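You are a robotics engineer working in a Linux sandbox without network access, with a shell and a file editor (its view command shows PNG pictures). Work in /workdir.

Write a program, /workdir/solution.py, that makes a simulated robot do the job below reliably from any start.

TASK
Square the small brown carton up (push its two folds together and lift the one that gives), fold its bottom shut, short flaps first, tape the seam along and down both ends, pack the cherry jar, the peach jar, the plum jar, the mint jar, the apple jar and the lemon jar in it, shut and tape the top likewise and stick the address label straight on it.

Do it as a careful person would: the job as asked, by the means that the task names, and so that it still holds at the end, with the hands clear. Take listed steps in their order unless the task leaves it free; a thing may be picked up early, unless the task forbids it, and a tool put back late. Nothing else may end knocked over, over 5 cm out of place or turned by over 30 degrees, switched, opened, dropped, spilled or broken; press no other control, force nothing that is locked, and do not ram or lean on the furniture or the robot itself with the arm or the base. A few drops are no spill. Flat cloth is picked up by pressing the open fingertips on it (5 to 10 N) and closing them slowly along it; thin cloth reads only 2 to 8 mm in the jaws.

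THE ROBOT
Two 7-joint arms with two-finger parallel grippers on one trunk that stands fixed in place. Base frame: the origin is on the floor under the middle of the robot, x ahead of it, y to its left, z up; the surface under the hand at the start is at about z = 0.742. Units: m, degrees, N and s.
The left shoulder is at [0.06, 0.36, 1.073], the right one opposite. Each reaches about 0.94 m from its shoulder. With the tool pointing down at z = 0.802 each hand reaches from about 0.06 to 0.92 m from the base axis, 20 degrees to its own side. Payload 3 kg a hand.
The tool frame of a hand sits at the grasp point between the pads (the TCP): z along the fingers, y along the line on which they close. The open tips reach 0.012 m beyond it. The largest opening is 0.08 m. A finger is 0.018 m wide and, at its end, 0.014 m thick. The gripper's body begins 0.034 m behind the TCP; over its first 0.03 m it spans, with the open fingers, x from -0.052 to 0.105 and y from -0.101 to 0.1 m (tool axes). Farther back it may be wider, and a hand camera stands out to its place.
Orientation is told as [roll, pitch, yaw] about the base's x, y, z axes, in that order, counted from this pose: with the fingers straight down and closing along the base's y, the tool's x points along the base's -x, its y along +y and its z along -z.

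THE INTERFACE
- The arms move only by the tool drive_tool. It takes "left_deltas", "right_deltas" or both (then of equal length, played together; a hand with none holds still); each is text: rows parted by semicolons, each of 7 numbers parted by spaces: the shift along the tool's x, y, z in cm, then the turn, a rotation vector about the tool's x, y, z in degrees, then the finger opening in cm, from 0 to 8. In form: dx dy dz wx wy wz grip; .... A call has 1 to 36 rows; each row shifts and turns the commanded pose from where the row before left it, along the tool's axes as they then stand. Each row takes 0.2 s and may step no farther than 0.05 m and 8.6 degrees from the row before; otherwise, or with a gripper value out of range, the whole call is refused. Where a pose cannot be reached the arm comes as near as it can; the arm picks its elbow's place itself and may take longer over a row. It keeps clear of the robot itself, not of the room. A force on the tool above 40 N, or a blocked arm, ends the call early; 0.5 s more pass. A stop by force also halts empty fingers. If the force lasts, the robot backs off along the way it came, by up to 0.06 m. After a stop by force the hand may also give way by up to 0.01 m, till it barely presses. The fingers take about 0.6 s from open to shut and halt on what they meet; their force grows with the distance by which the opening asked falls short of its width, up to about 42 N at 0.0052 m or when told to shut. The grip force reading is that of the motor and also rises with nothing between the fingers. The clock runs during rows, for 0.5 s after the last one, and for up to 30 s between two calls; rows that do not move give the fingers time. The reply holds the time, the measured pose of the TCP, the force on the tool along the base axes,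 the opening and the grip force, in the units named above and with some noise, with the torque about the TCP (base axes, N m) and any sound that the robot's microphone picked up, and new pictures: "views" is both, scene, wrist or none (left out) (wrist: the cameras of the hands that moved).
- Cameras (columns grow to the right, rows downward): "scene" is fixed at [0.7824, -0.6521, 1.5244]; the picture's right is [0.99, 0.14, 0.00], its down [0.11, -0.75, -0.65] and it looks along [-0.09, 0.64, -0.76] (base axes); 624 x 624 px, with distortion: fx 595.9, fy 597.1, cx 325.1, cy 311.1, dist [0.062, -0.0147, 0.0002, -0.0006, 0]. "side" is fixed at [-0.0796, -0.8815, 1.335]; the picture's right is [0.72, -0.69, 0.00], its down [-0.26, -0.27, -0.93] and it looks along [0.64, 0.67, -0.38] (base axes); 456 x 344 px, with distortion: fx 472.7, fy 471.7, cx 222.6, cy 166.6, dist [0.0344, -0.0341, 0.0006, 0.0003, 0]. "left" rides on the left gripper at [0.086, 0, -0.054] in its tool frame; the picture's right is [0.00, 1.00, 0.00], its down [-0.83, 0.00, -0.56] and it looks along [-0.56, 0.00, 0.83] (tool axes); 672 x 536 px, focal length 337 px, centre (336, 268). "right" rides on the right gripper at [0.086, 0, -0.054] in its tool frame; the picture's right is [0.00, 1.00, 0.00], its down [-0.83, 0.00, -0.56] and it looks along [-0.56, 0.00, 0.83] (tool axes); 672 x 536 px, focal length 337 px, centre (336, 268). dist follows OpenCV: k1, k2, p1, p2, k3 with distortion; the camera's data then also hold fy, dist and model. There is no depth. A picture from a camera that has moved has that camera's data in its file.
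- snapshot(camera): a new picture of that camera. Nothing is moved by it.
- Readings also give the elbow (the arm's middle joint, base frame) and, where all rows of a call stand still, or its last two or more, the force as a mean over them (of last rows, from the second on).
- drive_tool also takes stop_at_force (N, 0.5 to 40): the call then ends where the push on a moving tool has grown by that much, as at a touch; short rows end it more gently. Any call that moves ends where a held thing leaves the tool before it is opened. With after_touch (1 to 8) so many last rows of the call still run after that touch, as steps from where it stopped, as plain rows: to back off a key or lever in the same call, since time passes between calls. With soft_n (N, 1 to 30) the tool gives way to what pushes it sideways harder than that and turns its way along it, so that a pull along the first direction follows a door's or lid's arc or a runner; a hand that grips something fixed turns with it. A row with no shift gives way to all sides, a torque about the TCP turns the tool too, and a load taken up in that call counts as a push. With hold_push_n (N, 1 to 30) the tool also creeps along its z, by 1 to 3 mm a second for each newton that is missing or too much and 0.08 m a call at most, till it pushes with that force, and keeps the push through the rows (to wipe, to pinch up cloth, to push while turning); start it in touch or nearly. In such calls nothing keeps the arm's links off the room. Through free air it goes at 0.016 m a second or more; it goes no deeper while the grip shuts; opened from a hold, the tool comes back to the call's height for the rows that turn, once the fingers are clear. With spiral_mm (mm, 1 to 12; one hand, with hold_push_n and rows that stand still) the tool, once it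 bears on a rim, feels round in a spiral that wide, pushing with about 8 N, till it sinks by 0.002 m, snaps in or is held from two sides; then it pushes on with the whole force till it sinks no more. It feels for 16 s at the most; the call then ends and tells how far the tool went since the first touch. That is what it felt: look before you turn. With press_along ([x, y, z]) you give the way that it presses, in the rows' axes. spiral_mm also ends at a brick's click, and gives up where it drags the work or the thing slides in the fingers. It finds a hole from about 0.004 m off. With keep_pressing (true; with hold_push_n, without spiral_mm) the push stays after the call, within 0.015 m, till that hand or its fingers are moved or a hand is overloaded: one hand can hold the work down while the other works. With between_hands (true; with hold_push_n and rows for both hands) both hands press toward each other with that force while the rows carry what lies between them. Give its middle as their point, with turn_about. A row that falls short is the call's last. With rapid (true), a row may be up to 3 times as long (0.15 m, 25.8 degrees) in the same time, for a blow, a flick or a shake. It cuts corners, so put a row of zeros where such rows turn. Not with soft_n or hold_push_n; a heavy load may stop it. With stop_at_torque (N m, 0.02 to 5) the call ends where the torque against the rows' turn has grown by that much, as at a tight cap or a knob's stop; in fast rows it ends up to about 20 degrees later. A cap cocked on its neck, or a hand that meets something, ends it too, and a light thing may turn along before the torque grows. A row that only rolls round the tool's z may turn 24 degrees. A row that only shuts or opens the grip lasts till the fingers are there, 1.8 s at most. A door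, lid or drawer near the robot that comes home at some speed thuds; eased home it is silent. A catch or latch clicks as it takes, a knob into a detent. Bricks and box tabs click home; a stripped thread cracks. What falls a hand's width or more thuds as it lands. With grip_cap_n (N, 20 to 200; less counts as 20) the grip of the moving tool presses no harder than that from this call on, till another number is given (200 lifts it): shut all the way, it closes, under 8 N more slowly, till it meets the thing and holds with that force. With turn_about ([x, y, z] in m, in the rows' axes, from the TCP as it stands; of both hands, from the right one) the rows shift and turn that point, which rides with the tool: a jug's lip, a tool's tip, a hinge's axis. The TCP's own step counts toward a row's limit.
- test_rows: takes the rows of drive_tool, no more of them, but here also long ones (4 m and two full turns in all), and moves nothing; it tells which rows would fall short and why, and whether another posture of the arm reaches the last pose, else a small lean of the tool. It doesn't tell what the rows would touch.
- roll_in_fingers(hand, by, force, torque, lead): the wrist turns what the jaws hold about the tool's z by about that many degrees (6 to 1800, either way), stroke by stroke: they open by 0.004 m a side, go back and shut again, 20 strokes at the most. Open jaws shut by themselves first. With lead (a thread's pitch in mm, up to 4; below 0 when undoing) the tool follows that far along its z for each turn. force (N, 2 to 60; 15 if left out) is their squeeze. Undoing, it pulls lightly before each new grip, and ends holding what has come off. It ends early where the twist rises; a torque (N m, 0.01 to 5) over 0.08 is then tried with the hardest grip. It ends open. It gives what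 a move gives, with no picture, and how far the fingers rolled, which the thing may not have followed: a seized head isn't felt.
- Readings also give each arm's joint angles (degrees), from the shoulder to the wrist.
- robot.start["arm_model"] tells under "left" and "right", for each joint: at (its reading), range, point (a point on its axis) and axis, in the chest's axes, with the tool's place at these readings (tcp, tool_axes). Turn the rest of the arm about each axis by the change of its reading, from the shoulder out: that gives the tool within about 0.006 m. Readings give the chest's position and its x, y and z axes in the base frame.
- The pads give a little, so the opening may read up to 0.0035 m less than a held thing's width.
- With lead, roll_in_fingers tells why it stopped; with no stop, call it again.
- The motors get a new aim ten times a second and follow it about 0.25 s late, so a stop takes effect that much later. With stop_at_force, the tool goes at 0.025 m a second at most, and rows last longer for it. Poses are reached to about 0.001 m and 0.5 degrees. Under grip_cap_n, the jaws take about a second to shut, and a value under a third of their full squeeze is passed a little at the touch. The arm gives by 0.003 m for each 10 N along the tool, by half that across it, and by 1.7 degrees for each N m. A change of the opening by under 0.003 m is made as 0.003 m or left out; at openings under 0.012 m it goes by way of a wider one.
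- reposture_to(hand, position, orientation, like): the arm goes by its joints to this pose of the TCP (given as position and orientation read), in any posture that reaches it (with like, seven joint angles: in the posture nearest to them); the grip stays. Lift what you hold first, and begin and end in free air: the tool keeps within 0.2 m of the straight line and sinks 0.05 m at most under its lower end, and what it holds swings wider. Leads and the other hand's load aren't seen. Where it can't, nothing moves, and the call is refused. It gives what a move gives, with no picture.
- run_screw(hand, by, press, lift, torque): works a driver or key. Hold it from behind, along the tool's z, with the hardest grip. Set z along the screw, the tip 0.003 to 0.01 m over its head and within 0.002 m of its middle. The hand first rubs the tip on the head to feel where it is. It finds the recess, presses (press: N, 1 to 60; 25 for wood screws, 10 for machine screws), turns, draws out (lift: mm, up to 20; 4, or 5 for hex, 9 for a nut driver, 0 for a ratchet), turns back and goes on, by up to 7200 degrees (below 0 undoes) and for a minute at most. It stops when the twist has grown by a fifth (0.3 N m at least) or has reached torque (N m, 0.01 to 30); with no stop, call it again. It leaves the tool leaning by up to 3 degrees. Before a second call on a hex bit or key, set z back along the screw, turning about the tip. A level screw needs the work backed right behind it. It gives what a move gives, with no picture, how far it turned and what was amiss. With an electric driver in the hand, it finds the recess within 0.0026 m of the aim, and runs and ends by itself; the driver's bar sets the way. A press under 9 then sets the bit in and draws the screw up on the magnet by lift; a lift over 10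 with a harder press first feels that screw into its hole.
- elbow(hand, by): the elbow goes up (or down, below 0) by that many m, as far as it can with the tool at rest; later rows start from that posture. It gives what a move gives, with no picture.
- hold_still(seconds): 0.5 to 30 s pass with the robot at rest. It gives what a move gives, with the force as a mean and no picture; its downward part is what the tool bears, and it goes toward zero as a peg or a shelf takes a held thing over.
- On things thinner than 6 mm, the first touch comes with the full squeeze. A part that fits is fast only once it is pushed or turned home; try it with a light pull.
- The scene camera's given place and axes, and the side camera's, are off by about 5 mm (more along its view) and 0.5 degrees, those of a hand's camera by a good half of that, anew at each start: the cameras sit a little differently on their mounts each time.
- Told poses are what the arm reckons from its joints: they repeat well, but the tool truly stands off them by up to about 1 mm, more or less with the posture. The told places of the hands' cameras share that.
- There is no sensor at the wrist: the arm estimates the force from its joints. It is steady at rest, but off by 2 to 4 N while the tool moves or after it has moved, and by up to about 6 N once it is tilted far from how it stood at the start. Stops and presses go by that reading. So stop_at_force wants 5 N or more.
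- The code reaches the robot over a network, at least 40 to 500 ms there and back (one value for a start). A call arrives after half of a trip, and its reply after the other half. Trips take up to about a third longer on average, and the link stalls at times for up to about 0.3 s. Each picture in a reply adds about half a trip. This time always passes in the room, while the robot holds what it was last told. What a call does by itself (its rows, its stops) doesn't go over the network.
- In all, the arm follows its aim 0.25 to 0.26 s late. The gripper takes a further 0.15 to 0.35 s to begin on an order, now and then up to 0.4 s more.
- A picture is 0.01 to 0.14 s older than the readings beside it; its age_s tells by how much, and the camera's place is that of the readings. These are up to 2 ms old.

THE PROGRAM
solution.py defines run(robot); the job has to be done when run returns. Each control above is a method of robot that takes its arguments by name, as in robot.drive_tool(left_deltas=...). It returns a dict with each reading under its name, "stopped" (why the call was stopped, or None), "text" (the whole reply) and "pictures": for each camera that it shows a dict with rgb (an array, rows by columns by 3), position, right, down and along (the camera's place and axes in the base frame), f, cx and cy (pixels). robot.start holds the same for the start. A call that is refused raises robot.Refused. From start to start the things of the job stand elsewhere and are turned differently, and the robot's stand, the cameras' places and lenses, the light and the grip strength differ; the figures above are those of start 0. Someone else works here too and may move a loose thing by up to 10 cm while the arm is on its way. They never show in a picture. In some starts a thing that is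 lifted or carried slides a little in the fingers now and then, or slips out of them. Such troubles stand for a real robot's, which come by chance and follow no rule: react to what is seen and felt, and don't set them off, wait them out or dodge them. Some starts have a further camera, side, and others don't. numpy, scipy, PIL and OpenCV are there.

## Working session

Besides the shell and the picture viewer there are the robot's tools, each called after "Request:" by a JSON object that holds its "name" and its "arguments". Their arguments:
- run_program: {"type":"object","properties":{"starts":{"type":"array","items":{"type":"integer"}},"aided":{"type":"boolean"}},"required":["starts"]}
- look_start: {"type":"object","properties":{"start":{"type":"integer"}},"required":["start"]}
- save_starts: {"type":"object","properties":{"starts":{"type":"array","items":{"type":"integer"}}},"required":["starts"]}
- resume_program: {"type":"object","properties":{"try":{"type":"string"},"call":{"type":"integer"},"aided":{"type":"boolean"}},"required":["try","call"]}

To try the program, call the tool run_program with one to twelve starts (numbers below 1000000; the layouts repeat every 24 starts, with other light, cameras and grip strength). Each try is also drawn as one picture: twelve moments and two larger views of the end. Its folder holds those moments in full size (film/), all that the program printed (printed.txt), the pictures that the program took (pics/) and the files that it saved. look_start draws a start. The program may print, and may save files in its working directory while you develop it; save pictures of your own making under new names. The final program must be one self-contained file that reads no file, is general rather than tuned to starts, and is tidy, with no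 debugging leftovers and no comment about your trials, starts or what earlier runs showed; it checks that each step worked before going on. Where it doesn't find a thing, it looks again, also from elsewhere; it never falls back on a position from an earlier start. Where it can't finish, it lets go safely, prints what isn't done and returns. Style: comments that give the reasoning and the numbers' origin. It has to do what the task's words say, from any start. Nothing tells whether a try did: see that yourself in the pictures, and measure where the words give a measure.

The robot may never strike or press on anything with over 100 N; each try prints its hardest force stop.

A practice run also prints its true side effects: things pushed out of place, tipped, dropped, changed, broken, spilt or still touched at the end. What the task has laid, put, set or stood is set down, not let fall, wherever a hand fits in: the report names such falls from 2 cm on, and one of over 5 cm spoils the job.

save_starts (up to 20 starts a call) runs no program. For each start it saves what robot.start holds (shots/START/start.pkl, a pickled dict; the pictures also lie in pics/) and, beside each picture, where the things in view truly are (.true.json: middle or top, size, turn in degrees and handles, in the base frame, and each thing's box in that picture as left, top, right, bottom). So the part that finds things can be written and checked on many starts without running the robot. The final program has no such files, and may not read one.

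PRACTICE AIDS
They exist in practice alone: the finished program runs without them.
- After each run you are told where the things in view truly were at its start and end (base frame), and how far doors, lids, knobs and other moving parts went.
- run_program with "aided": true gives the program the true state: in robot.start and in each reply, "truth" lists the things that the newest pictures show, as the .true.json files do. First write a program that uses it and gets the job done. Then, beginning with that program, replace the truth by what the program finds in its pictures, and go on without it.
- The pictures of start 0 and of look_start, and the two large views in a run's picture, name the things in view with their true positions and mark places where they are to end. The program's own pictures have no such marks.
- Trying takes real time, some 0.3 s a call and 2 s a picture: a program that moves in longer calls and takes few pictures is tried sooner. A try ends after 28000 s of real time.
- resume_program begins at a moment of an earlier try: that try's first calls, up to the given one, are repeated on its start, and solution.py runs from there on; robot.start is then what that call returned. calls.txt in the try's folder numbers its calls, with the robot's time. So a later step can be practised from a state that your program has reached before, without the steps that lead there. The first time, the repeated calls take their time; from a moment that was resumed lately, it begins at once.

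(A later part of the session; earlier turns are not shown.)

```bash
cd /workdir; cat src/a_base* src/b_see*
```

```text
"""Squares up a flat carton, tapes it, packs six jars in it, shuts it and labels it.

Units are metres and degrees, finger openings in moves are in cm. All is found with the two hand
cameras; contact is felt as lag, the distance by which a compliant arm stays behind its aim.
"""
import warnings
from contextlib import suppress
from itertools import product

import cv2
import numpy as np
from scipy.optimize import least_squares, linear_sum_assignment
from scipy.spatial.transform import Rotation

warnings.filterwarnings("ignore")  # gimbal lock of level hands, means over hidden pixels

X, Y, Z = np.eye(3)
HANDS = ("left", "right")
SIDE = {"left": 1, "right": -1}
TABLE = 0.742  # height of the work surface, from the robot's description
TIP = 0.012    # the fingertips reach this far beyond the TCP

# Sizes of the things, as they measure in the pictures.
HALF_L, HALF_W = 0.107, 0.0765  # from the carton's middle to the middle of its walls
WALL_H, FLAP, CARD = 0.09, 0.076, 0.003
JAR_R, JAR_H = 0.023, 0.056
LID_RING = 0.0146               # radius of the coloured ring on a lid
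LABEL_L, LABEL_W = 0.114, 0.076
LABEL_Z = TABLE + 0.075         # the label lies on top of its feeder


class Trouble(Exception):
    """A step did not work."""


class Slipped(Trouble):
    """A held thing left the fingers."""


def other(hand):
    return HANDS[hand == "left"]


def vec(*values):
    return np.array(values, float)


def sin(angle):
    return np.sin(np.radians(angle))


def cos(angle):
    return np.cos(np.radians(angle))


def norm(v):
    return np.linalg.norm(v, axis=-1)


def turn(axis, angle):
    return Rotation.from_rotvec(np.asarray(axis, float) / norm(axis) * np.radians(angle)).as_matrix()


DOWN = np.diag([-1.0, 1.0, -1.0])  # the tool's axes at orientation [0, 0, 0]


def down(yaw=0.0, roll=0.0, pitch=0.0):
    """Fingers down and turned by yaw, then leant about the base's x (roll) and y (pitch)."""
    return turn(Y, pitch) @ turn(X, roll) @ turn(Z, yaw) @ DOWN


def box_corners(xs, ys, zs):
    return np.array([(x, y, z) for x in xs for y in ys for z in zs], float)


class Frame:
    """A level frame: a runs along the heading, n to its left, h up."""

    def __init__(self, x, y, heading, z):
        self.origin, self.heading = vec(x, y, z), heading
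        self.axes = turn(Z, heading)
        self.along, self.left = self.axes[:, 0], self.axes[:, 1]

    def at(self, a, n, h=0.0):
        return self.origin + self.axes @ vec(a, n, h)

    def world(self, points):
        return self.origin + points @ self.axes.T

    def local(self, points):
        return (points - self.origin) @ self.axes

    def down(self, yaw=0.0, roll=0.0, pitch=0.0):
        return self.axes @ down(yaw, roll, pitch)

    @property
    def pose(self):
        return vec(*self.origin[:2], self.heading)


# ---------------------------------------------------------------- seeing

class View:
    """A hand camera's picture. Pixels that show the robot's hands are NaN."""

    def __init__(self, hand, picture, hiding, mount):
        self.hand, self.focal = hand, picture["f"]
        self.centre = vec(picture["cx"], picture["cy"])
        self.told_place = np.array(picture["position"], float)
        self.told_axes = np.column_stack([picture["right"], picture["down"], picture["along"]])
        self.remount(mount)
        self.rgb = picture["rgb"].astype(np.float32)
        hidden = np.zeros(self.rgb.shape[:2], np.uint8)
        for corners in hiding:
            corners = corners[(corners - self.place) @ self.axes[:, 2] > 0.02]
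            if len(corners) > 2:
                cv2.fillConvexPoly(hidden, cv2.convexHull(self.pixels(corners).astype(np.int32)), 1)
        self.rgb[hidden > 0] = np.nan

    def remount(self, mount):
        """mount: how the camera truly sits against its told place, a shift and a turn in its own axes."""
        self.place = self.told_place + self.told_axes @ mount[:3]
        self.axes = self.told_axes @ Rotation.from_rotvec(mount[3:], degrees=True).as_matrix()

    def pixels(self, points):
        rays = (points - self.place) @ self.axes
        return self.centre + self.focal * rays[..., :2] / np.maximum(rays[..., 2:], 1e-3)

    def cast(self, pixel, z):
        ray = self.axes @ np.append((pixel - self.centre) / self.focal, 1.0)
        return self.place + ray * (z - self.place[2]) / ray[2]

    def colours(self, points):
        """The colours seen at a two-dimensional array of points."""
        uv = np.clip(self.pixels(points), -9, 9999).astype(np.float32)
        return cv2.remap(self.rgb, uv, None, cv2.INTER_LINEAR, borderValue=(np.nan,) * 3)


def level_grid(middle, reach, z, step):
    xs, ys = (np.arange(c - r, c + r, step) for c, r in zip(middle, np.broadcast_to(reach, 2)))
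    return np.stack([*np.meshgrid(xs, ys, indexing="ij"), np.full((len(xs), len(ys)), z)], -1)


def circle(radius, count):
    angles = np.arange(count) * 360 / count
    return radius * np.column_stack([cos(angles), sin(angles), 0 * angles])


# Each of these rises where the named thing begins, whatever the exposure and the colour cast.

def cardness(rgb):
    """Card is brighter and yellower than wood, and yellower than glare."""
    return (2 * rgb[..., 1] - 0.7 * rgb[..., 0] - rgb[..., 2]) / 60


def redness(rgb):
    return 4 * (rgb[..., 0] + rgb[..., 2] - 2 * rgb[..., 1]) / (rgb.sum(-1) + 60)


def greyness(rgb):
    """Grey paper against reddish wood."""
    return (2 * rgb[..., 1] - 1.4 * rgb[..., 0]) / 60


def whiteness(rgb):
    return rgb.min(-1) / 100


def edge(start, end, count=20):
    """Points along a straight edge with their outward direction, for an outline run anticlockwise."""
    start, end = np.array(start, float), np.array(end, float)
    shares = (np.arange(count) + 1) / (count + 1)
    outward = np.cross(end - start, Z)
    return np.array([(start + (end - start) * s, outward / norm(outward)) for s in shares])


def search_outline(views, outline, feature, z, middle, reach, headings, step=0.003):
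    """The pose (x, y, heading) near the middle at which the outline best follows the pictures' edges."""
    half = int(norm(outline[:, 0, :2]).max() / step) + 2
    grid = level_grid(middle, np.add(reach, half * step), z, step)
    layers, scores = np.round(outline[:, 0, 2] / 0.015), [0] * len(headings)
    for layer in set(layers):  # the pictures are laid on each height that the outline has
        part = outline[layers == layer]
        slopes = np.zeros((2, *grid.shape[:2]), np.float32)
        for view in views:
            level = cv2.GaussianBlur(feature(view.colours(grid + part[:, 0, 2].mean() * Z)), (0, 0), 1.2)
            slope = np.nan_to_num(np.gradient(level))
            # Saturated, so that a long faint edge counts for more than a short glaring one.
            slopes += slope / (np.hypot(*slope) + 0.05)
        for (index, heading), axis in product(enumerate(headings), range(2)):
            points, outward = (part @ turn(Z, heading).T).transpose(1, 0, 2)
            kernel = np.zeros((2 * half + 1,) * 2, np.float32)
            np.add.at(kernel, tuple(np.round(points[:, :2] / step).astype(int).T + half), -outward[:, axis])
            scores[index] += cv2.filter2D(slopes[axis], -1, kernel)[half:-half, half:-half]
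    index, i, j = np.unravel_index(np.argmax(scores), np.shape(scores))
    return vec(*grid[i + half, j + half, :2], headings[index])


def fit_outline(views, shape, feature, z, guess, spread):
    """Moves an outline onto the nearest edges in the pictures.

    guess holds x, y, heading and then the arguments of shape; spread is how far each may be off.
    Returns the fitted values and the share of the visible outline that lies on an edge.
    """
    def placed(values):
        frame, outline = Frame(*values[:3], z), shape(*values[3:])
        return frame.world(outline[:, 0]), outline[:, 1] @ frame.axes.T

    guess, spread = np.array(guess, float), np.array(spread, float)
    values, share = guess, 0.0
    for reach in (0.012, 0.006, 0.004):
        points, outward = placed(values)
        offsets = np.arange(-reach - 0.002, reach + 0.00201, 0.0005)
        sideways = np.cross(Z, outward)
        found, visible = [], 0
        for view in views:
            lines = points[:, None] + outward[:, None] * offsets[:, None]
            level = sum(feature(view.colours(lines + sideways[:, None] * s)) for s in (-0.002, 0, 0.002)) / 3
            level = cv2.blur(np.nan_to_num(level, nan=1e4), (3, 1))
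            fall = level[:, :-6] - level[:, 6:]  # over 3 mm, which spans a blurred edge
            seen = level.max(1) < 100
            peak = (fall * (1 - 0.4 * (offsets[3:-3] / reach) ** 2)).argmax(1)
            usable = seen & (fall.max(1) > 0.08)
            pixel = view.pixels(points + outward * offsets[3:-3][peak, None])
            tangent = view.pixels(points + sideways * 0.001) - view.pixels(points)
            across = tangent[:, ::-1] * (1, -1) / norm(tangent)[:, None]
            # Scaled so that the misses come out in metres at the thing.
            across *= ((points - view.place) @ view.axes[:, 2] / view.focal)[:, None]
            found.append((view, usable, pixel, across))
            visible += seen.sum()

        def misses(trial):
            moved = placed(trial)[0]
            return np.concatenate([((v.pixels(moved) - p) * a).sum(1)[u] for v, u, p, a in found])

        def cost(trial):
            return np.append(misses(trial) / (reach / 6), (trial - guess) / spread)

        values = least_squares(cost, values, loss="cauchy", x_scale=spread, max_nfev=15).x
        # An outline that is mostly hidden cannot reach a good share.
        share = (abs(misses(values)) < 0.002).sum() / max(visible, 0.45 * len(points))
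    return values, share


def ring_depth(view, middles, radius=LID_RING):
    """How much darker than the white on both sides the ring is, in blue, at 24 places round each middle."""
    blue = [view.colours(middles[:, None] + circle(radius + d, 24))[..., 2] for d in (-0.003, 0, 0.0026)]
    return (blue[0] + blue[2]) / 2 - blue[1], np.minimum(blue[0], blue[2]) - blue[1]


def find_lids(view, middle, reach, z=TABLE + JAR_H):
    """Upright jars in one picture: a list of (pixel of the lid's middle, its ring's tint)."""
    step = 0.0015
    grid = level_grid(middle, reach, z, step)
    blue = view.colours(grid)[..., 2]

    def shifted(offset):
        shift = np.float32([[1, 0, -offset[1] / step], [0, 1, -offset[0] / step]])
        return cv2.warpAffine(blue, shift, blue.shape[::-1], borderValue=np.nan)

    # A lid is a white disc with a dark ring, brighter than what lies round it.
    score = 0
    for way in circle(1.0, 16):
        inner, ring, outer, beyond = (shifted(way * r) for r in (0.011, LID_RING, 0.0172, 0.025))
        score = score + np.tanh(((inner + outer) / 2 - ring) / 8) + 0.6 * np.tanh((inner - beyond) / 25)
    score = np.nan_to_num(score / 16)
    lids = []
    while score.max() > 0.8 and len(lids) < 12:
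        i, j = np.unravel_index(score.argmax(), score.shape)
        score[max(i - 20, 0):i + 21, max(j - 20, 0):j + 21] = 0
        near = level_grid(grid[i, j, :2], 0.0024, z, 0.0002).reshape(-1, 3)
        depth, clear = ring_depth(view, near)
        k = np.nan_to_num(np.sqrt(np.maximum(depth, 0)).mean(1)).argmax()
        white, ring = (view.colours(near[k] + circle(r, 24)[None])[0] for r in (0.0105, LID_RING))
        white = np.percentile(white, 70, 0)
        ringed = (clear[k] > -2).mean() > 0.55 and (depth[k] > 2).mean() > 0.8
        if ringed and white.min() > max(70, 0.68 * white.max()) and depth[k].mean() > 5:
            lids.append((view.pixels(near[k]), 1 - np.median(ring, 0) / white))
    return lids


# Direction of the light that each lid's ring takes away (red, green, blue), in the task's order.
JAR_TINTS = {"cherry": (0.36, 0.67, 0.65), "peach": (0.14, 0.40, 0.91), "plum": (0.53, 0.63, 0.57),
             "mint": (0.60, 0.33, 0.72), "apple": (0.42, 0.59, 0.69), "lemon": (0.09, 0.17, 0.98)}


def gather_lids(views, middle, reach):
    """Groups the lids of several pictures by place: one list of (view, pixel, tint) for each jar."""
    groups = []
    for view in views:
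        for pixel, tint in find_lids(view, middle, reach):
            place = view.cast(pixel, TABLE + JAR_H)
            same = [group for group in groups if norm(lid_place(group) - place) < 0.02]
            if same:
                same[0].append((view, pixel, tint))
            else:
                groups.append([(view, pixel, tint)])
    return groups


def lid_place(group):
    places = np.array([view.cast(pixel, TABLE + JAR_H) for view, pixel, _ in group])
    ranges = norm(places - [view.place for view, _, _ in group])
    return np.average(places, 0, ranges ** -4)  # near, steep views are much the better ones


def name_jars(groups, names, places=None):
    """Gives each name the group whose ring has the best fitting tint, and which is near its old place."""
    if not groups or not names:
        return {}
    tints = np.array([sum(tint for _, _, tint in group) for group in groups])
    cost = norm((tints / norm(tints)[:, None])[None] - np.array([JAR_TINTS[name] for name in names])[:, None])
    cost += [0.5 / len(group) for group in groups]  # a lid that one picture alone shows may be none
    if places:
        cost += [[norm(lid_place(group) - places[name]) > 0.13 for group in groups] for name in names]
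    return {names[row]: groups[column] for row, column in zip(*linear_sum_assignment(cost))}


def fit_mounts(groups):
    """How each hand camera truly sits: a lid must come out at the same place from every side."""
    spread = np.repeat([0.002, 0.25], 3)  # the told mounts are off by about 3 mm and 0.3 degrees in all

    def cost(values):
        mounts = dict(zip(HANDS, values.reshape(2, 6) * spread))
        misses = []
        for group in groups:
            for view, _, _ in group:
                view.remount(mounts[view.hand])
            place = lid_place(group)
            misses += [(view.pixels(place) - pixel) / 0.5 for view, pixel, _ in group]
        return np.concatenate([values, *misses])

    values = least_squares(cost, np.zeros(12), loss="soft_l1", f_scale=2.0).x
    return dict(zip(HANDS, values.reshape(2, 6) * spread))


# The flat carton's frame has its origin midway between the folds, with the bottom flaps toward -a.
FOLD = 0.18                            # from there to each fold
FLAT_DEPTH = WALL_H / 2 + FLAP + 0.0005  # and to the long flaps' edges


def lying_outline(angle=2.0):
    """The upper layer of the lying carton, opened by this angle: a level long wall and a sloping short one."""
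    a, n = FLAT_DEPTH, FOLD - CARD
    short = a - np.interp(angle, [2, 10], [0, 0.0035])  # when flat, the longer flap shows from underneath
    low, high = 0.004, 0.0045 + 2 * HALF_W * sin(angle)
    right = -n + 2 * HALF_W * (1 - cos(angle))
    ridge = right + 2 * HALF_L - 0.008
    return np.vstack([edge((a, n, low), (-a, n, low), 30), edge((-a, right, high), (a, right, high), 30),
                      edge((-a, ridge, high), (-a, right, high)), edge((a, right, high), (a, ridge, high)),
                      edge((-short, n, low), (-short, ridge, high), 14), edge((short, ridge, high), (short, n, low), 14)])


def top_outline(left=90.0, right=90.0, skew=0.0):
    """The long flaps of a standing carton, about their creases. 90 is shut, 0 upright, -90 spread out."""
    edges = []
    for side, angle in ((1, left), (-1, right)):
        crease = vec(side * HALF_W * sin(skew), side * HALF_W * cos(skew), 0)
        rim = crease + FLAP * vec(0, -side * sin(angle), cos(angle))
        inner, outer = (rim, crease + side * Y * CARD / 2) if angle > 0 else (crease, rim)
        end = side * X * (HALF_L - CARD / 2)
        corners = [inner + end, outer + end, outer - end, inner - end]
        edges += [edge(corners[i], corners[i + 1], count=count) for i, count in enumerate((12, 24, 12))]
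    return np.vstack(edges)


# The tape gun lies on its side. Its frame has a along the handle and its origin at the handle's mid height.
GUN_Z = TABLE + 0.029
GUN_HUB, GUN_ROLLER, ROLLER_R = vec(0.129, 0.028, 0.026), vec(0.235, -0.032, 0), 0.0115


def gun_outline(half_width=0.012):
    """The red parts. The handle is tall, so it looks wider from the side."""
    ways, w = circle(1.0, 30), half_width
    return np.vstack([edge((-0.055, -w, 0), (0.045, -w, 0), count=16), edge((0.045, w, 0), (-0.055, w, 0), count=16),
                      edge((-0.058, w, 0.006), (-0.058, -w, 0.006), count=10),
                      np.stack([GUN_HUB + 0.036 * ways, ways], 1)])


def label_outline():
    corners = [(a * LABEL_L / 2, n * LABEL_W / 2, 0) for a, n in ((1, -1), (1, 1), (-1, 1), (-1, -1))]
    return np.vstack([edge(corners[i - 1], corners[i], count=15) for i in range(4)])


# The leaflet leans back on a stand. Its frame has its origin at the middle of its foot.
LEAFLET_HALF, LEAFLET_SLOPE = 0.21, 0.63


def leaflet_outline():
    w, top = LEAFLET_HALF, vec(LEAFLET_SLOPE, 0, 1) * 0.025
    return np.vstack([edge((0, w, 0), (0, -w, 0), 60), edge((0, -w, 0), top - w * Y, 12), edge(top + w * Y, (0, w, 0), 12)])


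def table_edges(views, middle):
    """x of the table's front edge and y of its right and left ends, found outward from the y middle."""
    step = 0.002
    grid = level_grid((0.65, middle), (0.2, 0.75), TABLE, step)
    rgb = np.array([view.colours(grid) for view in views])
    wood = np.nanmax((rgb[..., 0] - rgb[..., 2]) / (rgb[..., 0] + rgb[..., 2] + 20), 0)  # one view is free of glare
    # The wall and the next table are not brown; things on the table hide only part of a line across it.
    brown = np.nanpercentile(wood[len(wood) // 3:], 60, 0)
    plain = np.flatnonzero(cv2.blur(np.nan_to_num(brown), (1, 9))[:, 0] < 0.6 * np.nanmedian(brown))
    ys = grid[0, :, 1]
    right = max(ys[plain][ys[plain] < middle - 0.3], default=ys[0])
    left = min(ys[plain][ys[plain] > middle + 0.3], default=ys[-1])
    # The floor is wooden too, but darker.
    light = np.log(rgb.sum(-1) + 30)[:, :, (ys > right) & (ys < left)]
    rise = np.nan_to_num(np.nanmedian(light[:, 4:] - light[:, :-4], (0, 2)))
    return grid[rise.argmax() + 2, 0, 0], right, left


def locate(views, shape, feature, z, near, reach, swing, extra=(), extra_spread=()):
    """A thing within reach and swing of the pose near: its Frame, its shape's values, the fit's share."""
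    headings = near[2] + np.arange(-swing, swing + 0.1, 3)
    rough = search_outline(views, shape(*extra), feature, z, near[:2], reach, headings)
    values, share = fit_outline(views, shape, feature, z, [*rough, *extra], [0.01, 0.01, 4, *extra_spread])
    return Frame(*values[:3], z), values[3:], share
```

```bash
cd /workdir; cat src/c_arms* src/d_room* src/e_poses*
```

```text
# ---------------------------------------------------------------- moving

SHOULDER = {"left": vec(0.06, 0.36, 1.073), "right": vec(0.06, -0.36, 1.073)}


class Pose:
    """Where a hand is to be: the TCP's place, the tool's axes and the finger opening."""

    def __init__(self, place, axes, grip):
        self.place, self.axes, self.grip = np.array(place, float), axes, grip

    def __add__(self, shift):
        return Pose(self.place + shift, self.axes, self.grip)

    def __sub__(self, shift):
        return self + -shift

    def opened(self, grip):
        return Pose(self.place, self.axes, grip)

    def raised_to(self, z):
        return self + Z * max(z - self.place[2], 0)

    def turned(self, rotation, pivot):
        return Pose(pivot + rotation @ (self.place - pivot), rotation @ self.axes, self.grip)

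    def world(self, points):
        return self.place + points @ self.axes.T


def point_at(place, point, axes, grip):
    """The pose that brings a point which rides with the tool to a place."""
    return Pose(place - axes @ point, axes, grip)


def touching(place, normal, axes, grip):
    """The pose in which the fingertips' nearest corners just touch a plane at a place."""
    half = grip / 200
    corners = box_corners((-0.009, 0.009), (-half - 0.014, -half, half, half + 0.014), (TIP,)) @ axes.T
    heights = corners @ normal
    nearest = np.average(corners, 0, np.exp((heights.min() - heights) / 0.002))
    return Pose(place - nearest - normal * (heights.min() - nearest @ normal), axes, grip)


def hand_parts(grip):
    """The hand as convex parts in tool axes, from the robot's description and its pictures."""
    xs, half = (-0.009, 0.009), grip / 200
    finger = np.vstack([box_corners(xs, (half, half + 0.014), (TIP, 0)),
                        box_corners(xs, (half, half + 0.013, half + 0.026), (-0.02, -0.034))])
    boxes = [((-0.031, 0.031), (-0.05, 0.05), (-0.1, -0.034)), ((-0.022, 0.022), (-0.101, 0.101), (-0.1, -0.034)),
             ((-0.052, -0.028), (-0.016, 0.016), (-0.077, -0.04)),   # a lump opposite the camera
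             ((0.079, 0.105), (-0.013, 0.013), (-0.075, -0.049)),    # the camera
             ((0.03, 0.08), (-0.01, 0.01), (-0.085, -0.07)),         # its bracket
             ((-0.045, 0.045), (-0.045, 0.045), (-0.25, -0.1))]      # the wrist
    return [finger, finger * (1, -1, 1)] + [
        box_corners(*(np.linspace(low, high, int((high - low) / 0.02) + 2) for low, high in box)) for box in boxes]


def spare_reach(hand, pose):
    """By the arm's model the wrist lies 0.21 m behind the TCP and 0.088 m aside, up to 0.719 m from the shoulder."""
    way = (pose.world(-0.21 * Z) - SHOULDER[hand]) @ pose.axes
    return 0.719 - np.hypot(way[2], norm(way[:2]) - 0.088)


def bearing(hand, place):
    away = place - SHOULDER[hand]
    return np.degrees(np.arctan2(away[1], away[0]))


def yaw_of(hand, pose):
    """The yaw of a hand that points about down, within the turn that its last joint allows (-209 to 119)."""
    yaw, middle = np.degrees(np.arctan2(-pose.axes[0, 1], pose.axes[1, 1])), bearing(hand, pose.place) - 45 * SIDE[hand]
    return middle + (yaw - middle + 180) % 360 - 180


class Arms:
    """Drives the hands through poses. Rows chain from the aim, not from the reading, so a push is kept up."""

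    def __init__(self, robot):
        self.robot, self.reply = robot, robot.start
        self.aim = {hand: self.reading(hand) for hand in HANDS}
        self.mounts = {hand: np.zeros(6) for hand in HANDS}
        self.sounds = ""

    def reading(self, hand):
        axes = Rotation.from_euler("xyz", self.reply[hand + "_orientation"], degrees=True).as_matrix() @ DOWN
        return Pose(self.reply[hand + "_position"], axes, min(100 * self.opening(hand), 8))

    def opening(self, hand):
        return max(self.reply[hand + "_opening"], 0)

    def lag(self, hand, point=np.zeros(3)):
        """How far a point of the tool stays from its aim: about 0.5 mm for each newton."""
        return self.reading(hand).world(point) - self.aim[hand].world(point)

    def note(self, reply, hands, expected_stop=False):
        self.reply = reply
        self.sounds += " ".join(line for line in reply["text"].split("\n") if "heard" in line)
        failed = reply["stopped"] or next((line for line in reply["text"].split("\n") if "short by" in line), None)
        for hand in hands if failed else ():
            self.aim[hand] = self.reading(hand).opened(self.aim[hand].grip)
        if failed and not (expected_stop and reply["stopped"]):
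            raise (Slipped if "left the tool" in failed else Trouble)(failed)

    def go(self, hand, *poses, **options):
        self.together({hand: poses}, **options)

    def both(self, poses_of, **options):
        self.together({hand: poses_of(hand) for hand in HANDS}, **options)

    def together(self, ways, step=0.04, swing=8.0, wait=0, **options):
        """Straight from pose to pose, at most step and swing a row, then wait rows at rest."""
        stops = {hand: [self.aim[hand]] for hand in ways}
        for goals in zip(*ways.values()):
            legs = [(hand, stops[hand][-1], goal) for hand, goal in zip(ways, goals)]
            turns = [Rotation.from_matrix(start.axes.T @ goal.axes) for _, start, goal in legs]
            count = max(1, *(norm(goal.place - start.place) / step for _, start, goal in legs),
                        *(np.degrees(rotation.magnitude()) / swing for rotation in turns))
            for share in np.linspace(0, 1, int(np.ceil(count - 1e-6)) + 1)[1:]:
                for (hand, start, goal), rotation in zip(legs, turns):
                    axes = start.axes @ Rotation.from_rotvec(rotation.as_rotvec() * share).as_matrix()
                    stops[hand].append(Pose(start.place + (goal.place - start.place) * share, axes, goal.grip))
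        stops = {hand: poses + poses[-1:] * wait for hand, poses in stops.items()}
        for first in range(0, len(next(iter(stops.values()))) - 1, 36):
            rows = {}
            for hand, poses in stops.items():
                part = poses[first:first + 37]
                rows[hand + "_deltas"] = "; ".join(map(self.row, part, part[1:]))
                self.aim[hand] = part[-1]
            self.note(self.robot.drive_tool(**rows, **options), ways, "stop_at_force" in options)
            if self.reply["stopped"]:
                break

    @staticmethod
    def row(start, goal):
        rotation = Rotation.from_matrix(start.axes.T @ goal.axes).as_rotvec(degrees=True)
        return " ".join(f"{value:.4f}" for value in (*100 * (goal.place - start.place) @ start.axes, *rotation, goal.grip))

    def shift(self, hand, by, **options):
        self.go(hand, self.aim[hand] + by, **options)

    def set_grip(self, hand, grip, **options):
        self.go(hand, self.aim[hand].opened(grip), wait=2, **options)

    def repose(self, hand, pose, like=None):
        """Through free air by the joints, into the posture nearest to like; else elbow up."""
        if like is None:
            heading = -SIDE[hand] * bearing(hand, pose.place)
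            like = (heading, 15, 0, 115, 0, 52, heading + SIDE[hand] * yaw_of(hand, pose))
        orientation = Rotation.from_matrix(pose.axes @ DOWN).as_euler("xyz", degrees=True)
        self.note(self.robot.reposture_to(hand=hand, position=pose.place.tolist(), orientation=orientation.tolist(),
                                          like=[float(angle) for angle in like]), [hand])
        self.aim[hand] = self.reading(hand).opened(self.aim[hand].grip)

    def view(self, hand, picture, held=()):
        """A picture with both hands, the other forearm and what is held (corners in tool axes) blanked out."""
        margin = box_corners(*[(-0.004, 0.004)] * 3)
        hiding = [self.reading(hand).world(part) for part in held]
        for each in HANDS:
            pose = self.reading(each)
            parts = hand_parts(pose.grip)[:5 if each == hand else None]  # the rest lies behind its own camera
            hiding += [pose.world((part[:, None] + margin).reshape(-1, 3)) for part in parts]
            if each != hand:
                joints = (pose.world(-0.21 * Z), self.reply[each + "_elbow"])
                hiding.append(np.vstack([joint + box_corners(*[(-0.07, 0.07)] * 3) for joint in joints]))
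        return View(hand, picture, hiding, self.mounts[hand])

    def look(self, *hands, held=()):
        return [self.view(hand, self.robot.snapshot(camera=hand)["pictures"][hand], held) for hand in hands]


# ---------------------------------------------------------------- what stands where

TRANSIT = TABLE + 0.19  # the TCP's height on its way: above the upright carton's open flaps
JAR_OPEN = 6.4          # 9 mm to spare on each side of a jar
PARK_GRIP = -0.008      # the TCP over the lid when a jar is set aside,
PACK_GRIP = 0.004       # and when it is packed: the hand's body must stay above the carton's rim


def outside(frame, along, across, points):
    """The level distance of points from a rectangle in a frame."""
    local = frame.local(points)[..., :2]
    low, high = np.transpose([along, across])
    return norm(np.maximum(0, np.maximum(low - local, local - high)))


def upright_grip(place, yaw, lean, grip):
    """Leaning about the line on which the fingers close keeps the pads upright on a jar."""
    return Pose(place, turn(Z, yaw) @ down(pitch=-lean), grip)


class Room:
    """The things on the table as last seen, and the room that they leave for the hands."""

    def __init__(self):
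        self.jars = {}  # the middles of the lids, for the jars that stand on the table
        self.gun = self.label = self.leaflet = None
        self.front = self.right = self.wall = None

    def clearance(self, points, but=()):
        """The least distance from points to the wall, the leaflet, the gun, the feeder and the jars."""
        def gap(level, top):
            return np.hypot(level, np.maximum(points[:, 2] - top, 0)).min()

        a, n, h = self.leaflet.local(points).T
        ahead = np.maximum(LEAFLET_SLOPE * h - a, 0) / np.hypot(1, LEAFLET_SLOPE)
        return min(self.wall - points[:, 1].max(), np.hypot(ahead, np.maximum(abs(n) - LEAFLET_HALF, 0)).min(),
                   gap(outside(self.gun, (-0.06, 0.06), (-0.012, 0.012), points), GUN_Z + 0.018),
                   gap(outside(self.gun, (0.06, 0.25), (-0.05, 0.08), points), GUN_Z + 0.028),
                   gap(outside(self.label, (-LABEL_L / 2, 0.086), (-0.06, 0.06), points), LABEL_Z),
                   *(gap(np.maximum(norm((points - lid)[:, :2]) - JAR_R, 0), lid[2])
                     for name, lid in self.jars.items() if name not in but))

    def room_for(self, pose, but=()):
        return self.clearance(pose.world(np.vstack(hand_parts(pose.grip))), but)

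    def jar_grip(self, hand, name, lid, heights, leans):
        """The handiest way to stand round a jar, as (yaw, lean, height), or None."""
        best, best_score = None, -np.inf
        for height, lean, twist in product(heights, leans, np.arange(-105, 196, 7.5)):  # as the last joint allows
            # Beyond 12 mm more room is of no use; then the least twist and lean and the deepest grip win.
            cost = 2e-5 * abs(twist) + 1e-4 * abs(lean) + 0.2 * height
            if 0.012 - cost < best_score:
                continue
            yaw = bearing(hand, lid) - SIDE[hand] * twist
            pose = upright_grip(lid + height * Z, yaw, lean, JAR_OPEN)
            # Close to the robot a hand that leans would line up with its forearm, where the wrist is singular.
            cramped = norm((pose.world(-0.21 * Z) - SHOULDER[hand])[:2]) < 0.45 + 0.004 * abs(lean)
            spare = min(spare_reach(hand, pose), spare_reach(hand, pose.raised_to(TRANSIT)))
            if spare > 0.007 and not cramped:
                free = min(self.room_for(pose, [name]), spare / 2, 0.012)
                if free > 0.003 and free - cost > best_score:
                    best, best_score = (yaw, lean, height), free - cost
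        return best

    def notice_jars(self, views, middle, reach, ignore=lambda place: False):
        """Takes the jars' places from new pictures, also of those that were moved. Returns the names seen."""
        seen, strays = {}, []
        for group in gather_lids(views, middle, reach):
            place = lid_place(group)
            known = [name for name, lid in self.jars.items() if norm(lid - place) < 0.015]
            if known:
                seen[known[0]] = place
            elif not ignore(place):
                strays.append(group)
        missing = [name for name in self.jars if name not in seen]
        for name, group in name_jars(strays, missing, self.jars).items():
            if norm(lid_place(group) - self.jars[name]) < 0.13:  # things are moved by 0.1 m at most
                seen[name] = lid_place(group)
        self.jars.update(seen)
        return list(seen)


# ---------------------------------------------------------------- the hands on the carton
# A standing carton's frame has a along the seam, away from the robot, and h = 0 at the long flaps' creases.

BOTTOM_UP = TABLE + FLAP + WALL_H + 0.0005  # it stands on its open top flaps
UPRIGHT = TABLE + WALL_H + 0.0025           # it stands on its shut bottom
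PINCH = 0.058                               # a flap is pinched this far from its crease
PINCH_TWIST = 15                            # the hand's slant in the flap's plane, which keeps the wrist off its singularity


def squeeze_poses(flat, angle, push, heights):
    """Both hands at the folds of the lying carton when it is open by angle, each aimed push into it.

    The left fingers, shut, block the left fold with the edge of their tips. The right hand hooks the
    right fold with one finger and lifts it round the lower end of the right wall.
    """
    # The rising left wall passes under the lump on the left hand, which then backs off and serves as its stop.
    back = max(0, 0.04 - 0.055 * cos(angle) / sin(angle))
    # The hook stays a little below the fold, so that it cannot slip over it.
    lift = 0.15 * (sin(angle) - sin(2)) - np.interp(angle, [20, 60, 90], [0, 0.004, 0.006])
    inward = 0.15 * (1 - cos(angle)) - np.interp(angle, [10, 90], [0, 0.003])
    blocker = flat.down(-90, np.interp(angle, [10, 30], [-4, 0]))  # once upright, its camera clears the tape gun
    return {"left": point_at(flat.at(0, FOLD + back - push, heights["left"]), vec(-0.009, 0, TIP), blocker, 0),
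            "right": point_at(flat.at(0, inward + push - FOLD, heights["right"] + lift), vec(0, -0.04, TIP),
                              flat.down(0, 15), 8)}


def shear_pose(box, hand, angle, offset, lean, reach=PINCH):
    """A hand on the long flap of a standing carton whose corners stand at angle, offset along that flap.

    The flap is bent outward by lean, or the two hands would not get past each other.
    """
    side = SIDE[hand]
    crease = box.at(side * HALF_W * cos(angle) + offset, side * HALF_W * sin(angle))
    return Pose(crease + reach * Z, box.down(pitch=PINCH_TWIST), 0).turned(turn(box.along, -side * lean), crease)


def flap_way(outward, angle):
    """Along a flap from its crease, and out of its outer face. At 0 it is upright, at 90 shut."""
    return Z * cos(angle) - outward * sin(angle), outward * cos(angle) + Z * sin(angle)


def on_flap(crease, outward, angle, distance, axes, grip, face=1):
    along, normal = flap_way(outward, angle)
    return touching(crease + along * distance + face * normal * CARD / 2, face * normal, axes, grip)


def splay_pose(box, hand, angle):
    """Shut fingers on the inner face of a long flap."""
    side = SIDE[hand]
    axes = box.down(-90 * side, -side * np.interp(angle, [-40, 10], [0, 15]))
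    return on_flap(box.at(0, side * HALF_W), side * box.left, angle, 0.06, axes, 0, face=-1)


def crease_pose(box, skew, hand, angle):
    """Shut fingers on the outer face of a short flap: the left hand on the far one, the right on the near one."""
    side = SIDE[hand]
    # Off the middle the pushes would skew the carton, so the hands make room for each other by leaning apart.
    if hand == "left":
        axes = box.down(-180, np.interp(angle, [0, 80], [-18, -8]), np.interp(angle, [0, 70], [0, 17]))
    else:
        axes = box.down(0, np.interp(angle, [0, 80], [10, 8]), np.interp(angle, [0, 70], [-10, -15]))
    crease = box.at(side * HALF_L, 0, -0.0035)  # a card lower than the long flaps' creases
    distance = np.interp(angle, [-20, 20, 100], [0.063, 0.055, 0.047])
    return on_flap(crease, side * turn(Z, -skew) @ box.along, angle, distance, axes, 0)


def fold_pose(box, hand, angle):
    """Open fingers on the outer face of a long flap. A flap that is spread far rides on their sides."""
    side, left = SIDE[hand], hand == "left"
    lean = np.interp(angle, [-88, -65, 0, 80], [20, 30, 30, 40 if left else 42])  # less at first: the camera is low
    outward, steep = side * box.left, max(angle, -lean)
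    crease = box.at(-0.025 if left else 0.035, side * HALF_W)
    crease = crease + FLAP * (flap_way(outward, angle)[0] - flap_way(outward, steep)[0])
    axes = box.down(-90 * side, -side * lean)
    return on_flap(crease, outward, steep, np.interp(angle, [-30, 20], [0.062, 0.042 if left else 0.05]), axes, 8)


def rim_pose(box, n, lean):
    """The right hand's open fingers on the carton's top, by its right wall."""
    return touching(box.at(0, n, CARD / 2), Z, box.down(90, lean), 8)


def clamp_pose(hand, middle, heading, roll, push):
    """A level hand whose open fingertips press flat on a long wall, where their pads grip."""
    side, axes = SIDE[hand], turn(Z, heading) @ turn(Y, roll)
    place = middle + axes @ Y * side * (HALF_W + CARD / 2 + TIP - push)
    return Pose(place, axes @ np.column_stack([-Z, side * X, -side * Y]), 4)


GUN_GRIP = 0.05  # along the handle, near the gun's balance point
ROLLER = vec(GUN_ROLLER[0] - GUN_GRIP, -GUN_ROLLER[1], 0)  # in the axes of the hand that holds the gun


def gun_pose(box, a, h, pitch, n=0.0):
    """The left hand with the gun's roller at a place. At pitch 90 the gun points down, at more back to the robot."""
    nose = box.along * cos(pitch) - Z * sin(pitch)
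    return point_at(box.at(a, n, h), ROLLER, np.column_stack([nose, np.cross(-box.left, nose), -box.left]), 0)


LABEL_BITE = 0.015  # how far the fingertips reach over the label's end


def label_pose(tip, heading, grip):
    """The right hand, 37 degrees from level and closing up and down, with its fingertips at a place."""
    return point_at(tip, TIP * Z, turn(Z, heading) @ down(90, 0, 37 - 90), grip)
```

```bash
cd /workdir; sed -n 1,340p src/f_job.py
```

```text
# ---------------------------------------------------------------- the job

# Survey stations: x, distance to each side, z, yaw (camera outward), roll (outward), pitch.
STATIONS = ((0.70, 0.225, 1.05, 0, 0, 0), (0.68, 0.225, 1.05, 0, 0, 22), (0.70, 0.27, 1.04, 90, 15, 0))
# Where the jars go, in the task's order: a, n, the hand's yaw and lean, and the side to which the jar is
# then pushed. The hand cannot reach the corners, and the middle ones go first, while there is room for it.
SLOTS = ((0, -0.027, -50, 0, 0), (0, 0.027, -50, 0, 0), (0.05, 0.015, 0, 5, 1),
         (0.05, -0.015, 0, 5, 0), (-0.05, -0.015, 180, 5, -1), (-0.05, 0.015, 180, 5, 0))


class Job:
    def __init__(self, robot):
        self.arms, self.room = Arms(robot), Room()
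        self.flat, self.angle = None, 2.0  # the lying carton and how far it is open
        self.work = None                   # where it is to stand
        self.box, self.skew = None, 0.0    # the standing carton and how far it is out of square
        self.spread = (-85, -85)           # the angles at which its long flaps rest

    def withdraw(self, *hands):
        """Up, and back to the hand's own side."""
        for hand in hands:
            self.arms.go(hand, self.arms.aim[hand].raised_to(0.98))
            y = min(self.work.origin[1] + 0.38 * SIDE[hand], self.room.wall - 0.22)
            self.arms.repose(hand, Pose((0.52, y, 1.07), DOWN, 8))

    def flank(self):
        """Both hands over the standing carton's sides, cameras outward. The one nearer its middle goes first."""
        box = self.box
        for hand in sorted(HANDS, key=lambda hand: abs(box.local(self.arms.aim[hand].place)[1])):
            self.arms.repose(hand, Pose(box.at(0, 0.14 * SIDE[hand], 0.16), box.down(-90 * SIDE[hand]), 8))

    # ------------------------------------------------------------ finding things

    def survey(self):
        arms = self.arms
        views = [arms.view(hand, arms.reply["pictures"][hand]) for hand in HANDS]
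        # The carton lies where both hands reach; the stations are laid round it.
        middle = locate(views, lying_outline, cardness, TABLE, (0.69, 0.03, 0), (0.12, 0.15), 24)[0].origin[1]
        for shift in (vec(0, 0, 0), vec(-0.06, 0.03, 0.03), vec(0.02, -0.04, -0.03)):
            for x, across, z, yaw, roll, pitch in STATIONS:
                arms.both(lambda hand: [Pose(shift + (x, middle - 0.02 + SIDE[hand] * across, z),
                                             down(-SIDE[hand] * yaw, SIDE[hand] * roll, pitch), 8)], wait=1)
                views += arms.look(*HANDS)
            missing = self.read_room(views, middle)
            if not missing:
                return self.choose_work_place()
            views = views[-2 * len(STATIONS):]
        raise Trouble("not found: " + ", ".join(missing))

    def read_room(self, views, middle):
        """Finds everything in the survey's pictures and returns what is missing."""
        room = self.room
        lids = name_jars(gather_lids(views, (0.76, middle), (0.25, 0.55)), list(JAR_TINTS))
        self.arms.mounts = fit_mounts([group for group in lids.values() if len(group) > 1])
        for view in views:
            view.remount(self.arms.mounts[view.hand])
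        room.jars = {name: lid_place(group) for name, group in lids.items()}
        shares = {}
        self.flat, _, shares["carton"] = locate(views, lying_outline, cardness, TABLE, (0.69, middle, 0), 0.13, 24)
        room.gun, _, shares["tape gun"] = locate(views, gun_outline, redness, GUN_Z, (0.7, middle + 0.35, 0), 0.16, 36,
                                                 [0.012], [0.003])
        room.label, _, shares["label"] = locate(views, label_outline, whiteness, LABEL_Z, (0.78, middle - 0.36, 0), 0.19, 42)
        room.leaflet, _, shares["leaflet"] = locate(views, leaflet_outline, greyness, TABLE, (0.87, middle, 0), (0.06, 0.1), 6)
        room.front, right, room.wall = table_edges(views, middle)
        room.right = min(right, room.label.origin[1] - 0.06)  # the feeder stands on the table
        return [name for name, share in shares.items() if share < 0.35] + [
            name + " jar" for name in JAR_TINTS if len(lids.get(name, ())) < 2]

    def choose_work_place(self):
        """At the table's edge and turned by 20 degrees, both arms get round the carton, the gun too.

        Of those places it takes the one nearest the middle that leaves the hands clear of gun and feeder.
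        """
        def merit(box):
            poses = [fold_pose(box, hand, -88) + 0.025 * SIDE[hand] * box.left for hand in HANDS]
            poses += [clamp_pose(hand, box.at(-0.068, 0, 0.05), box.heading, 0, -0.025) for hand in HANDS]
            poses += [fold_pose(box, "right", 90), rim_pose(box, -0.068, 38),
                      clamp_pose("right", box.origin + (0.07, 0, 0.084), 10, 90, -0.01)]
            free = min(self.room.room_for(pose, self.room.jars) for pose in poses)
            return min(free, 0.015) - 0.02 * abs(box.origin[1] - 0.02)

        self.work = max((Frame(self.room.front + 0.068, y, 20, UPRIGHT) for y in np.arange(-0.01, 0.131, 0.01)), key=merit)

    def find_lying(self, views, angle, spread):
        flat, (angle,), share = locate(views, lying_outline, cardness, TABLE, self.flat.pose, 0.12, 18, [angle], [spread])
        if share > 0.4:
            self.flat, self.angle = flat, angle
        return share > 0.4

    def look_at_lying(self, angle, spread):
        """Both cameras look in from above the folds."""
        arms = self.arms
        for shift in (0, -0.05, 0.04):
            flat = self.flat
            arms.together({hand: [arms.aim[hand].raised_to(0.93)] for hand in HANDS})
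            arms.together({"left": [Pose(flat.at(shift, 0.15, 0.24), flat.down(-90), 8)],
                           "right": [Pose(flat.at(shift, -0.17, 0.24), flat.down(0, 15), 8)]}, wait=1)
            views = arms.look(*HANDS)
            self.room.notice_jars(views, flat.origin[:2], (0.22, 0.42))
            if self.find_lying(views, angle, spread):
                return
        raise Trouble("the lying carton is not to be seen")

    def find_box(self, views, flaps):
        """Fits the standing carton, its long flaps at about these angles. Returns their angles, or None."""
        box, (*angles, skew), share = locate(views, top_outline, cardness, self.box.origin[2], self.box.pose, 0.12, 15,
                                             [*flaps, self.skew], [8, 8, 3])
        if share < 0.4:
            return None
        self.box, self.skew = box, skew
        return angles

    def look_at_box(self, flaps, hands=HANDS):
        """The hands' cameras look in from both sides."""
        for a, h in ((0, 0.15), (-0.04, 0.2), (0.04, 0.18)):
            box = self.box
            self.arms.together({hand: [Pose(box.at(a, 0.13 * SIDE[hand], h), box.down(-90 * SIDE[hand]), 8)]
                                for hand in hands}, wait=1)
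            angles = self.find_box(self.arms.look(*hands), flaps)
            if angles:
                return angles
        raise Trouble("the standing carton is not to be seen")

    # ------------------------------------------------------------ jars

    def hand_for(self, name):
        return "left" if self.room.jars[name][1] > self.work.origin[1] else "right"

    def keep_out(self):
        """Where the carton or the hands will come down to a jar's height."""
        zones = [(self.work, (-0.165, 0.165), (-0.09, 0.09)), (self.work, (-0.115, 0.125), (-0.16, 0.16)),
                 (self.work, (-0.09, -0.045), (-0.195, 0.195)),  # the cameras, when the carton is turned over
                 (self.room.gun, (GUN_GRIP - 0.02, GUN_GRIP + 0.02), (-0.055, 0.055))]
        if self.box is None:
            zones += [(self.flat, (-FLAT_DEPTH, FLAT_DEPTH), (-FOLD, FOLD)), (self.flat, (-0.101, 0.101), (0, FOLD + 0.08)),
                      (self.flat, (-0.025, 0.025), (-FOLD - 0.1, FOLD + 0.165))]
        return zones

    def in_the_way(self, lid, margin=0.006):
        return any(outside(*zone, lid) < JAR_R + margin for zone in self.keep_out())

    def packable(self, hand, name, lid):
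        return all(self.room.jar_grip(hand, name, lid, [PACK_GRIP], [lean]) for lean in (0, 5))

    def clear_the_table(self):
        """Sets aside the jars that are in the way, and those that an upright hand cannot take. Near ones go first."""
        for _ in range(2 * len(JAR_TINTS)):
            jars = self.room.jars
            due = [name for name, lid in jars.items()
                   if self.in_the_way(lid) or not self.packable(self.hand_for(name), name, lid)]
            if not due:
                return
            name = min(due, key=lambda name: jars[name][0])
            hand = self.hand_for(name)
            if self.arms.aim[other(hand)].place[2] < 1.0:
                self.withdraw(other(hand))
            self.set_aside(hand, name)
        raise Trouble("the jars cannot be cleared away")

    def free_spot(self, hand, name, lean, height):
        """The nearest free place to the table's front on the hand's side, with the yaw to set a jar down there."""
        room, side = self.room, SIDE[hand]
        spots = [vec(x, y, TABLE + JAR_H) for x in np.arange(room.front + 0.045, 0.82, 0.01)
                 for y in np.arange(room.right + 0.04, room.wall - 0.1, 0.01) if side * (y - self.work.origin[1]) > 0]
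        spots.sort(key=lambda spot: spot[0] + 0.4 * side * spot[1])
        for space in (0.022, 0.012):
            for spot in spots:
                foot = spot + circle(JAR_R, 12) - JAR_H * Z
                if self.in_the_way(spot, 0.012) or room.clearance(foot, [name]) < space:
                    continue
                grip = room.jar_grip(hand, name, spot, [height], [lean])
                if grip and self.packable(hand, name, spot):
                    return spot, grip[0]
        raise Trouble(f"no room for the {name} jar")

    def swing_to(self, hand, place, yaw, lean, **options):
        """Moves an upright hand, turning it the way round that its last joint allows."""
        start = self.arms.aim[hand]
        goal = upright_grip(place, yaw, lean, start.grip)
        twist = yaw_of(hand, goal) - yaw_of(hand, start)
        halfway = Pose((start.place + goal.place) / 2, turn(Z, -twist / 2) @ goal.axes, start.grip)
        self.arms.go(hand, *([halfway] if abs(twist) > 90 else []), goal, **options)

    def take_jar(self, hand, name, heights, leans):
        """Looks at the jar from close above, grips it and lifts it. Returns the grip's lean and height."""
        arms, room = self.arms, self.room
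        arms.go(hand, arms.aim[hand].raised_to(TRANSIT).opened(JAR_OPEN))
        hover = 0.06
        for _ in range(7):
            lid = room.jars[name]
            grip = room.jar_grip(hand, name, lid, heights, leans)
            if not grip:
                raise Trouble(f"no way to grip the {name} jar")
            yaw, lean, height = grip
            self.swing_to(hand, vec(*lid[:2], TRANSIT), yaw, lean)
            arms.go(hand, upright_grip(lid + hover * Z, yaw, lean, JAR_OPEN), step=0.03, wait=1)
            seen = room.notice_jars(arms.look(hand), lid[:2], 0.14, self.in_carton)
            moved = norm(room.jars[name] - lid) > 0.008
            if name in seen and hover < 0.1 and not moved:
                pose = upright_grip(room.jars[name] + height * Z, yaw, lean, JAR_OPEN)
                arms.go(hand, pose.raised_to(lid[2] + 0.025), pose, step=0.012, wait=1)
                arms.set_grip(hand, 0, grip_cap_n=200)
                with suppress(Slipped):
                    if self.holds_jar(hand):
                        arms.go(hand, arms.aim[hand] + 0.02 * Z, step=0.01)
                    if self.holds_jar(hand):
                        return lean, height
                arms.set_grip(hand, JAR_OPEN)
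                arms.go(hand, pose + 0.05 * Z, step=0.012)
            hover = 0.06 if name in seen else min(hover + 0.08, 0.25)  # from higher up it sees more
            arms.go(hand, arms.aim[hand].raised_to(TRANSIT))
        raise Trouble(f"the {name} jar cannot be picked up")

    def holds_jar(self, hand):
        return abs(self.arms.opening(hand) - 2 * JAR_R) < 0.006

    def in_carton(self, place):
        return self.box is not None and outside(self.box, (-HALF_L, HALF_L), (-HALF_W, HALF_W), place) == 0

    def set_aside(self, hand, name):
        arms = self.arms
        lean, height = self.take_jar(hand, name, (PARK_GRIP, PACK_GRIP), sorted(range(-32, 33, 4), key=abs))
        spot, yaw = self.free_spot(hand, name, lean, height)
        carry = LABEL_Z + 0.015 + JAR_H + height  # the jar's foot passes over the feeder
        arms.go(hand, arms.aim[hand].raised_to(carry), step=0.03)
        self.swing_to(hand, vec(*spot[:2], carry), yaw, lean, step=0.03)
        pose = upright_grip(spot + height * Z, yaw, lean, 0)
        arms.go(hand, pose + 0.02 * Z, step=0.02)
        arms.go(hand, pose, step=0.005, wait=1)
        arms.set_grip(hand, JAR_OPEN)
        arms.go(hand, arms.aim[hand].raised_to(TRANSIT), step=0.025)
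        self.room.jars[name] = spot

    # ------------------------------------------------------------ squaring up

    def square_up(self):
        """Pushes the folds together and lifts the right one, whose hinge lies higher, till the walls stand upright."""
        # The fingers' edges are set at the two hinges; a carton that stays flat is tried a little higher or lower.
        for left, right in ((0.0034, 0.0095), (0.0027, 0.0085), (0.0042, 0.0105), (0.0027, 0.0105)):
            for _ in range(3):
                self.clear_the_table()
                self.look_at_lying(self.angle, 0.1 if self.angle < 5 else 6)
                if not any(map(self.in_the_way, self.room.jars.values())):
                    break
            if self.open_by_folds({"left": left, "right": right}):
                self.look_at_lying(30, 6)
                if self.angle > 18:
                    return
        raise Trouble("the carton stays flat")

    def open_by_folds(self, heights):
        arms, flat = self.arms, self.flat

        def follow(angles, push, **options):
            poses = [squeeze_poses(flat, angle, push(angle), heights) for angle in angles]
            arms.both(lambda hand: [pose[hand] for pose in poses], wait=1, **options)

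        beside = squeeze_poses(flat, 2, -0.015, heights)
        arms.both(lambda hand: [beside[hand].raised_to(0.9), beside[hand] + 0.015 * Z], step=0.03)
        follow([2], lambda angle: -0.015, step=0.004)
        follow([2], lambda angle: 0.012, step=0.004)  # about 22 N

        def push(angle):
            return np.interp(angle, [8, 20, 40], [0.012, 0.006, 0.002])

        follow(range(4, 35, 2), push, step=0.01)
        # If the walls have risen, the folds are now 0.345 m apart; a carton that lifts like a plank keeps its 0.36.
        span = norm(arms.reading("left").world(vec(-0.009, 0, TIP)) - arms.reading("right").world(vec(0, -0.04, TIP)))
        opened = span < 0.351
        if opened:
            follow(range(36, 93, 2), push, step=0.01)
            follow(range(92, 19, -3), lambda angle: push(angle) - 0.008, step=0.02)
        else:
            follow(range(32, 1, -3), push, step=0.01)
        arms.both(lambda hand: [arms.aim[hand] + 0.02 * SIDE[hand] * flat.left + 0.005 * Z], step=0.006)
        arms.both(lambda hand: [arms.aim[hand].raised_to(0.93)], step=0.03)
        return opened

    def stand_bottom_up(self):
        """Stands the carton on its top flaps and opens it past square, since its creases spring back by 48 degrees."""
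        arms, flat = self.arms, self.flat
        self.withdraw("right")
        # The upper wall's bottom flap is pinched in line with the carton's balance point.
        offset = -HALF_W * cos(self.angle)
        crease = flat.at(-WALL_H / 2, FOLD - HALF_L + offset, 0.0055 + 2 * HALF_W * sin(self.angle))

        def carrying(place, dip, grip=0):
            return Pose(place, flat.down(-90, PINCH_TWIST, dip - 90), grip)

        # The hand dips by 25 degrees to keep its body off the table. The carton gives way by 6 mm as the flap bends up.
        pinch = carrying(crease + (PINCH - 0.006) * (Z * sin(20) - flat.along * cos(20)), 25, 8)
        ready = pinch - 0.05 * flat.along
        arms.repose("left", carrying(ready.place + 0.14 * Z, 90))
        arms.go("left", carrying(ready.place + 0.1 * Z, 50, 8), ready + 0.03 * Z, ready)
        arms.go("left", pinch, step=0.015, wait=1)
        self.pinch_flap("left")

        def hanging(dip):
            """The carton is above the jars by the time that it swings out of the place where it lay."""
            free = np.interp(dip, [25, 64], [0.015, JAR_H + 0.012])
            return carrying(vec(*pinch.place[:2], TABLE + free + (PINCH + WALL_H + FLAP) * sin(dip) + 0.09 * cos(dip)), dip)

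        box = Frame(*self.work.pose, BOTTOM_UP)
        angle = 39  # it was opened to 88, and off its side its weight no longer holds it shut
        stand = shear_pose(box, "left", angle, offset, 0)
        arms.go("left", *map(hanging, range(25, 91, 13)), stand + (JAR_H + 0.016) * Z, stand + 0.02 * Z, step=0.025, swing=6)
        arms.go("left", stand - 0.003 * Z, step=0.004, wait=2)
        reach = np.clip(arms.reading("left").place[2] - BOTTOM_UP, PINCH - 0.004, PINCH + 0.01)
        self.box = box

        offsets = {"left": offset, "right": -0.02}  # away from the sharp corner, where a finger would not fit in

        def shear(angles, lean=22, hands=HANDS, **options):
            arms.together({hand: [shear_pose(box, hand, each, offsets[hand], lean, reach) for each in angles]
                           for hand in hands}, **options)

        shear([angle], 10, ["left"], swing=5)  # any more and the stiff crease would tip the carton
        pinch = shear_pose(box, "right", angle, offsets["right"], 14, reach).opened(5)
        above = pinch + 0.012 * box.left  # over the flap while it is still upright
        arms.repose("right", above + 0.08 * Z - 0.03 * box.left)
        arms.go("right", above + 0.045 * Z, above, step=0.015, wait=1)
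        arms.go("right", pinch)
        self.pinch_flap("right")
        # The corners stop at 135 degrees; then the flaps begin to twist the fingers open.
        shear(np.linspace(angle, 128, 20), wait=1)
        pinched = sum(map(arms.opening, HANDS))
        for each in range(137, 153, 3):
            shear([each], wait=2)
            if sum(map(arms.opening, HANDS)) > pinched + 0.001:
                break
        shear([each], wait=25)  # the set grows for some seconds
        shear(np.linspace(each, 88, 13))
        shear([88], lean=18, wait=1)
        for hand in ("right", "left"):
            arms.set_grip(hand, 4)
        arms.both(lambda hand: [arms.aim[hand] + 0.07 * Z + 0.04 * SIDE[hand] * box.left], step=0.025)

    def pinch_flap(self, hand):
```

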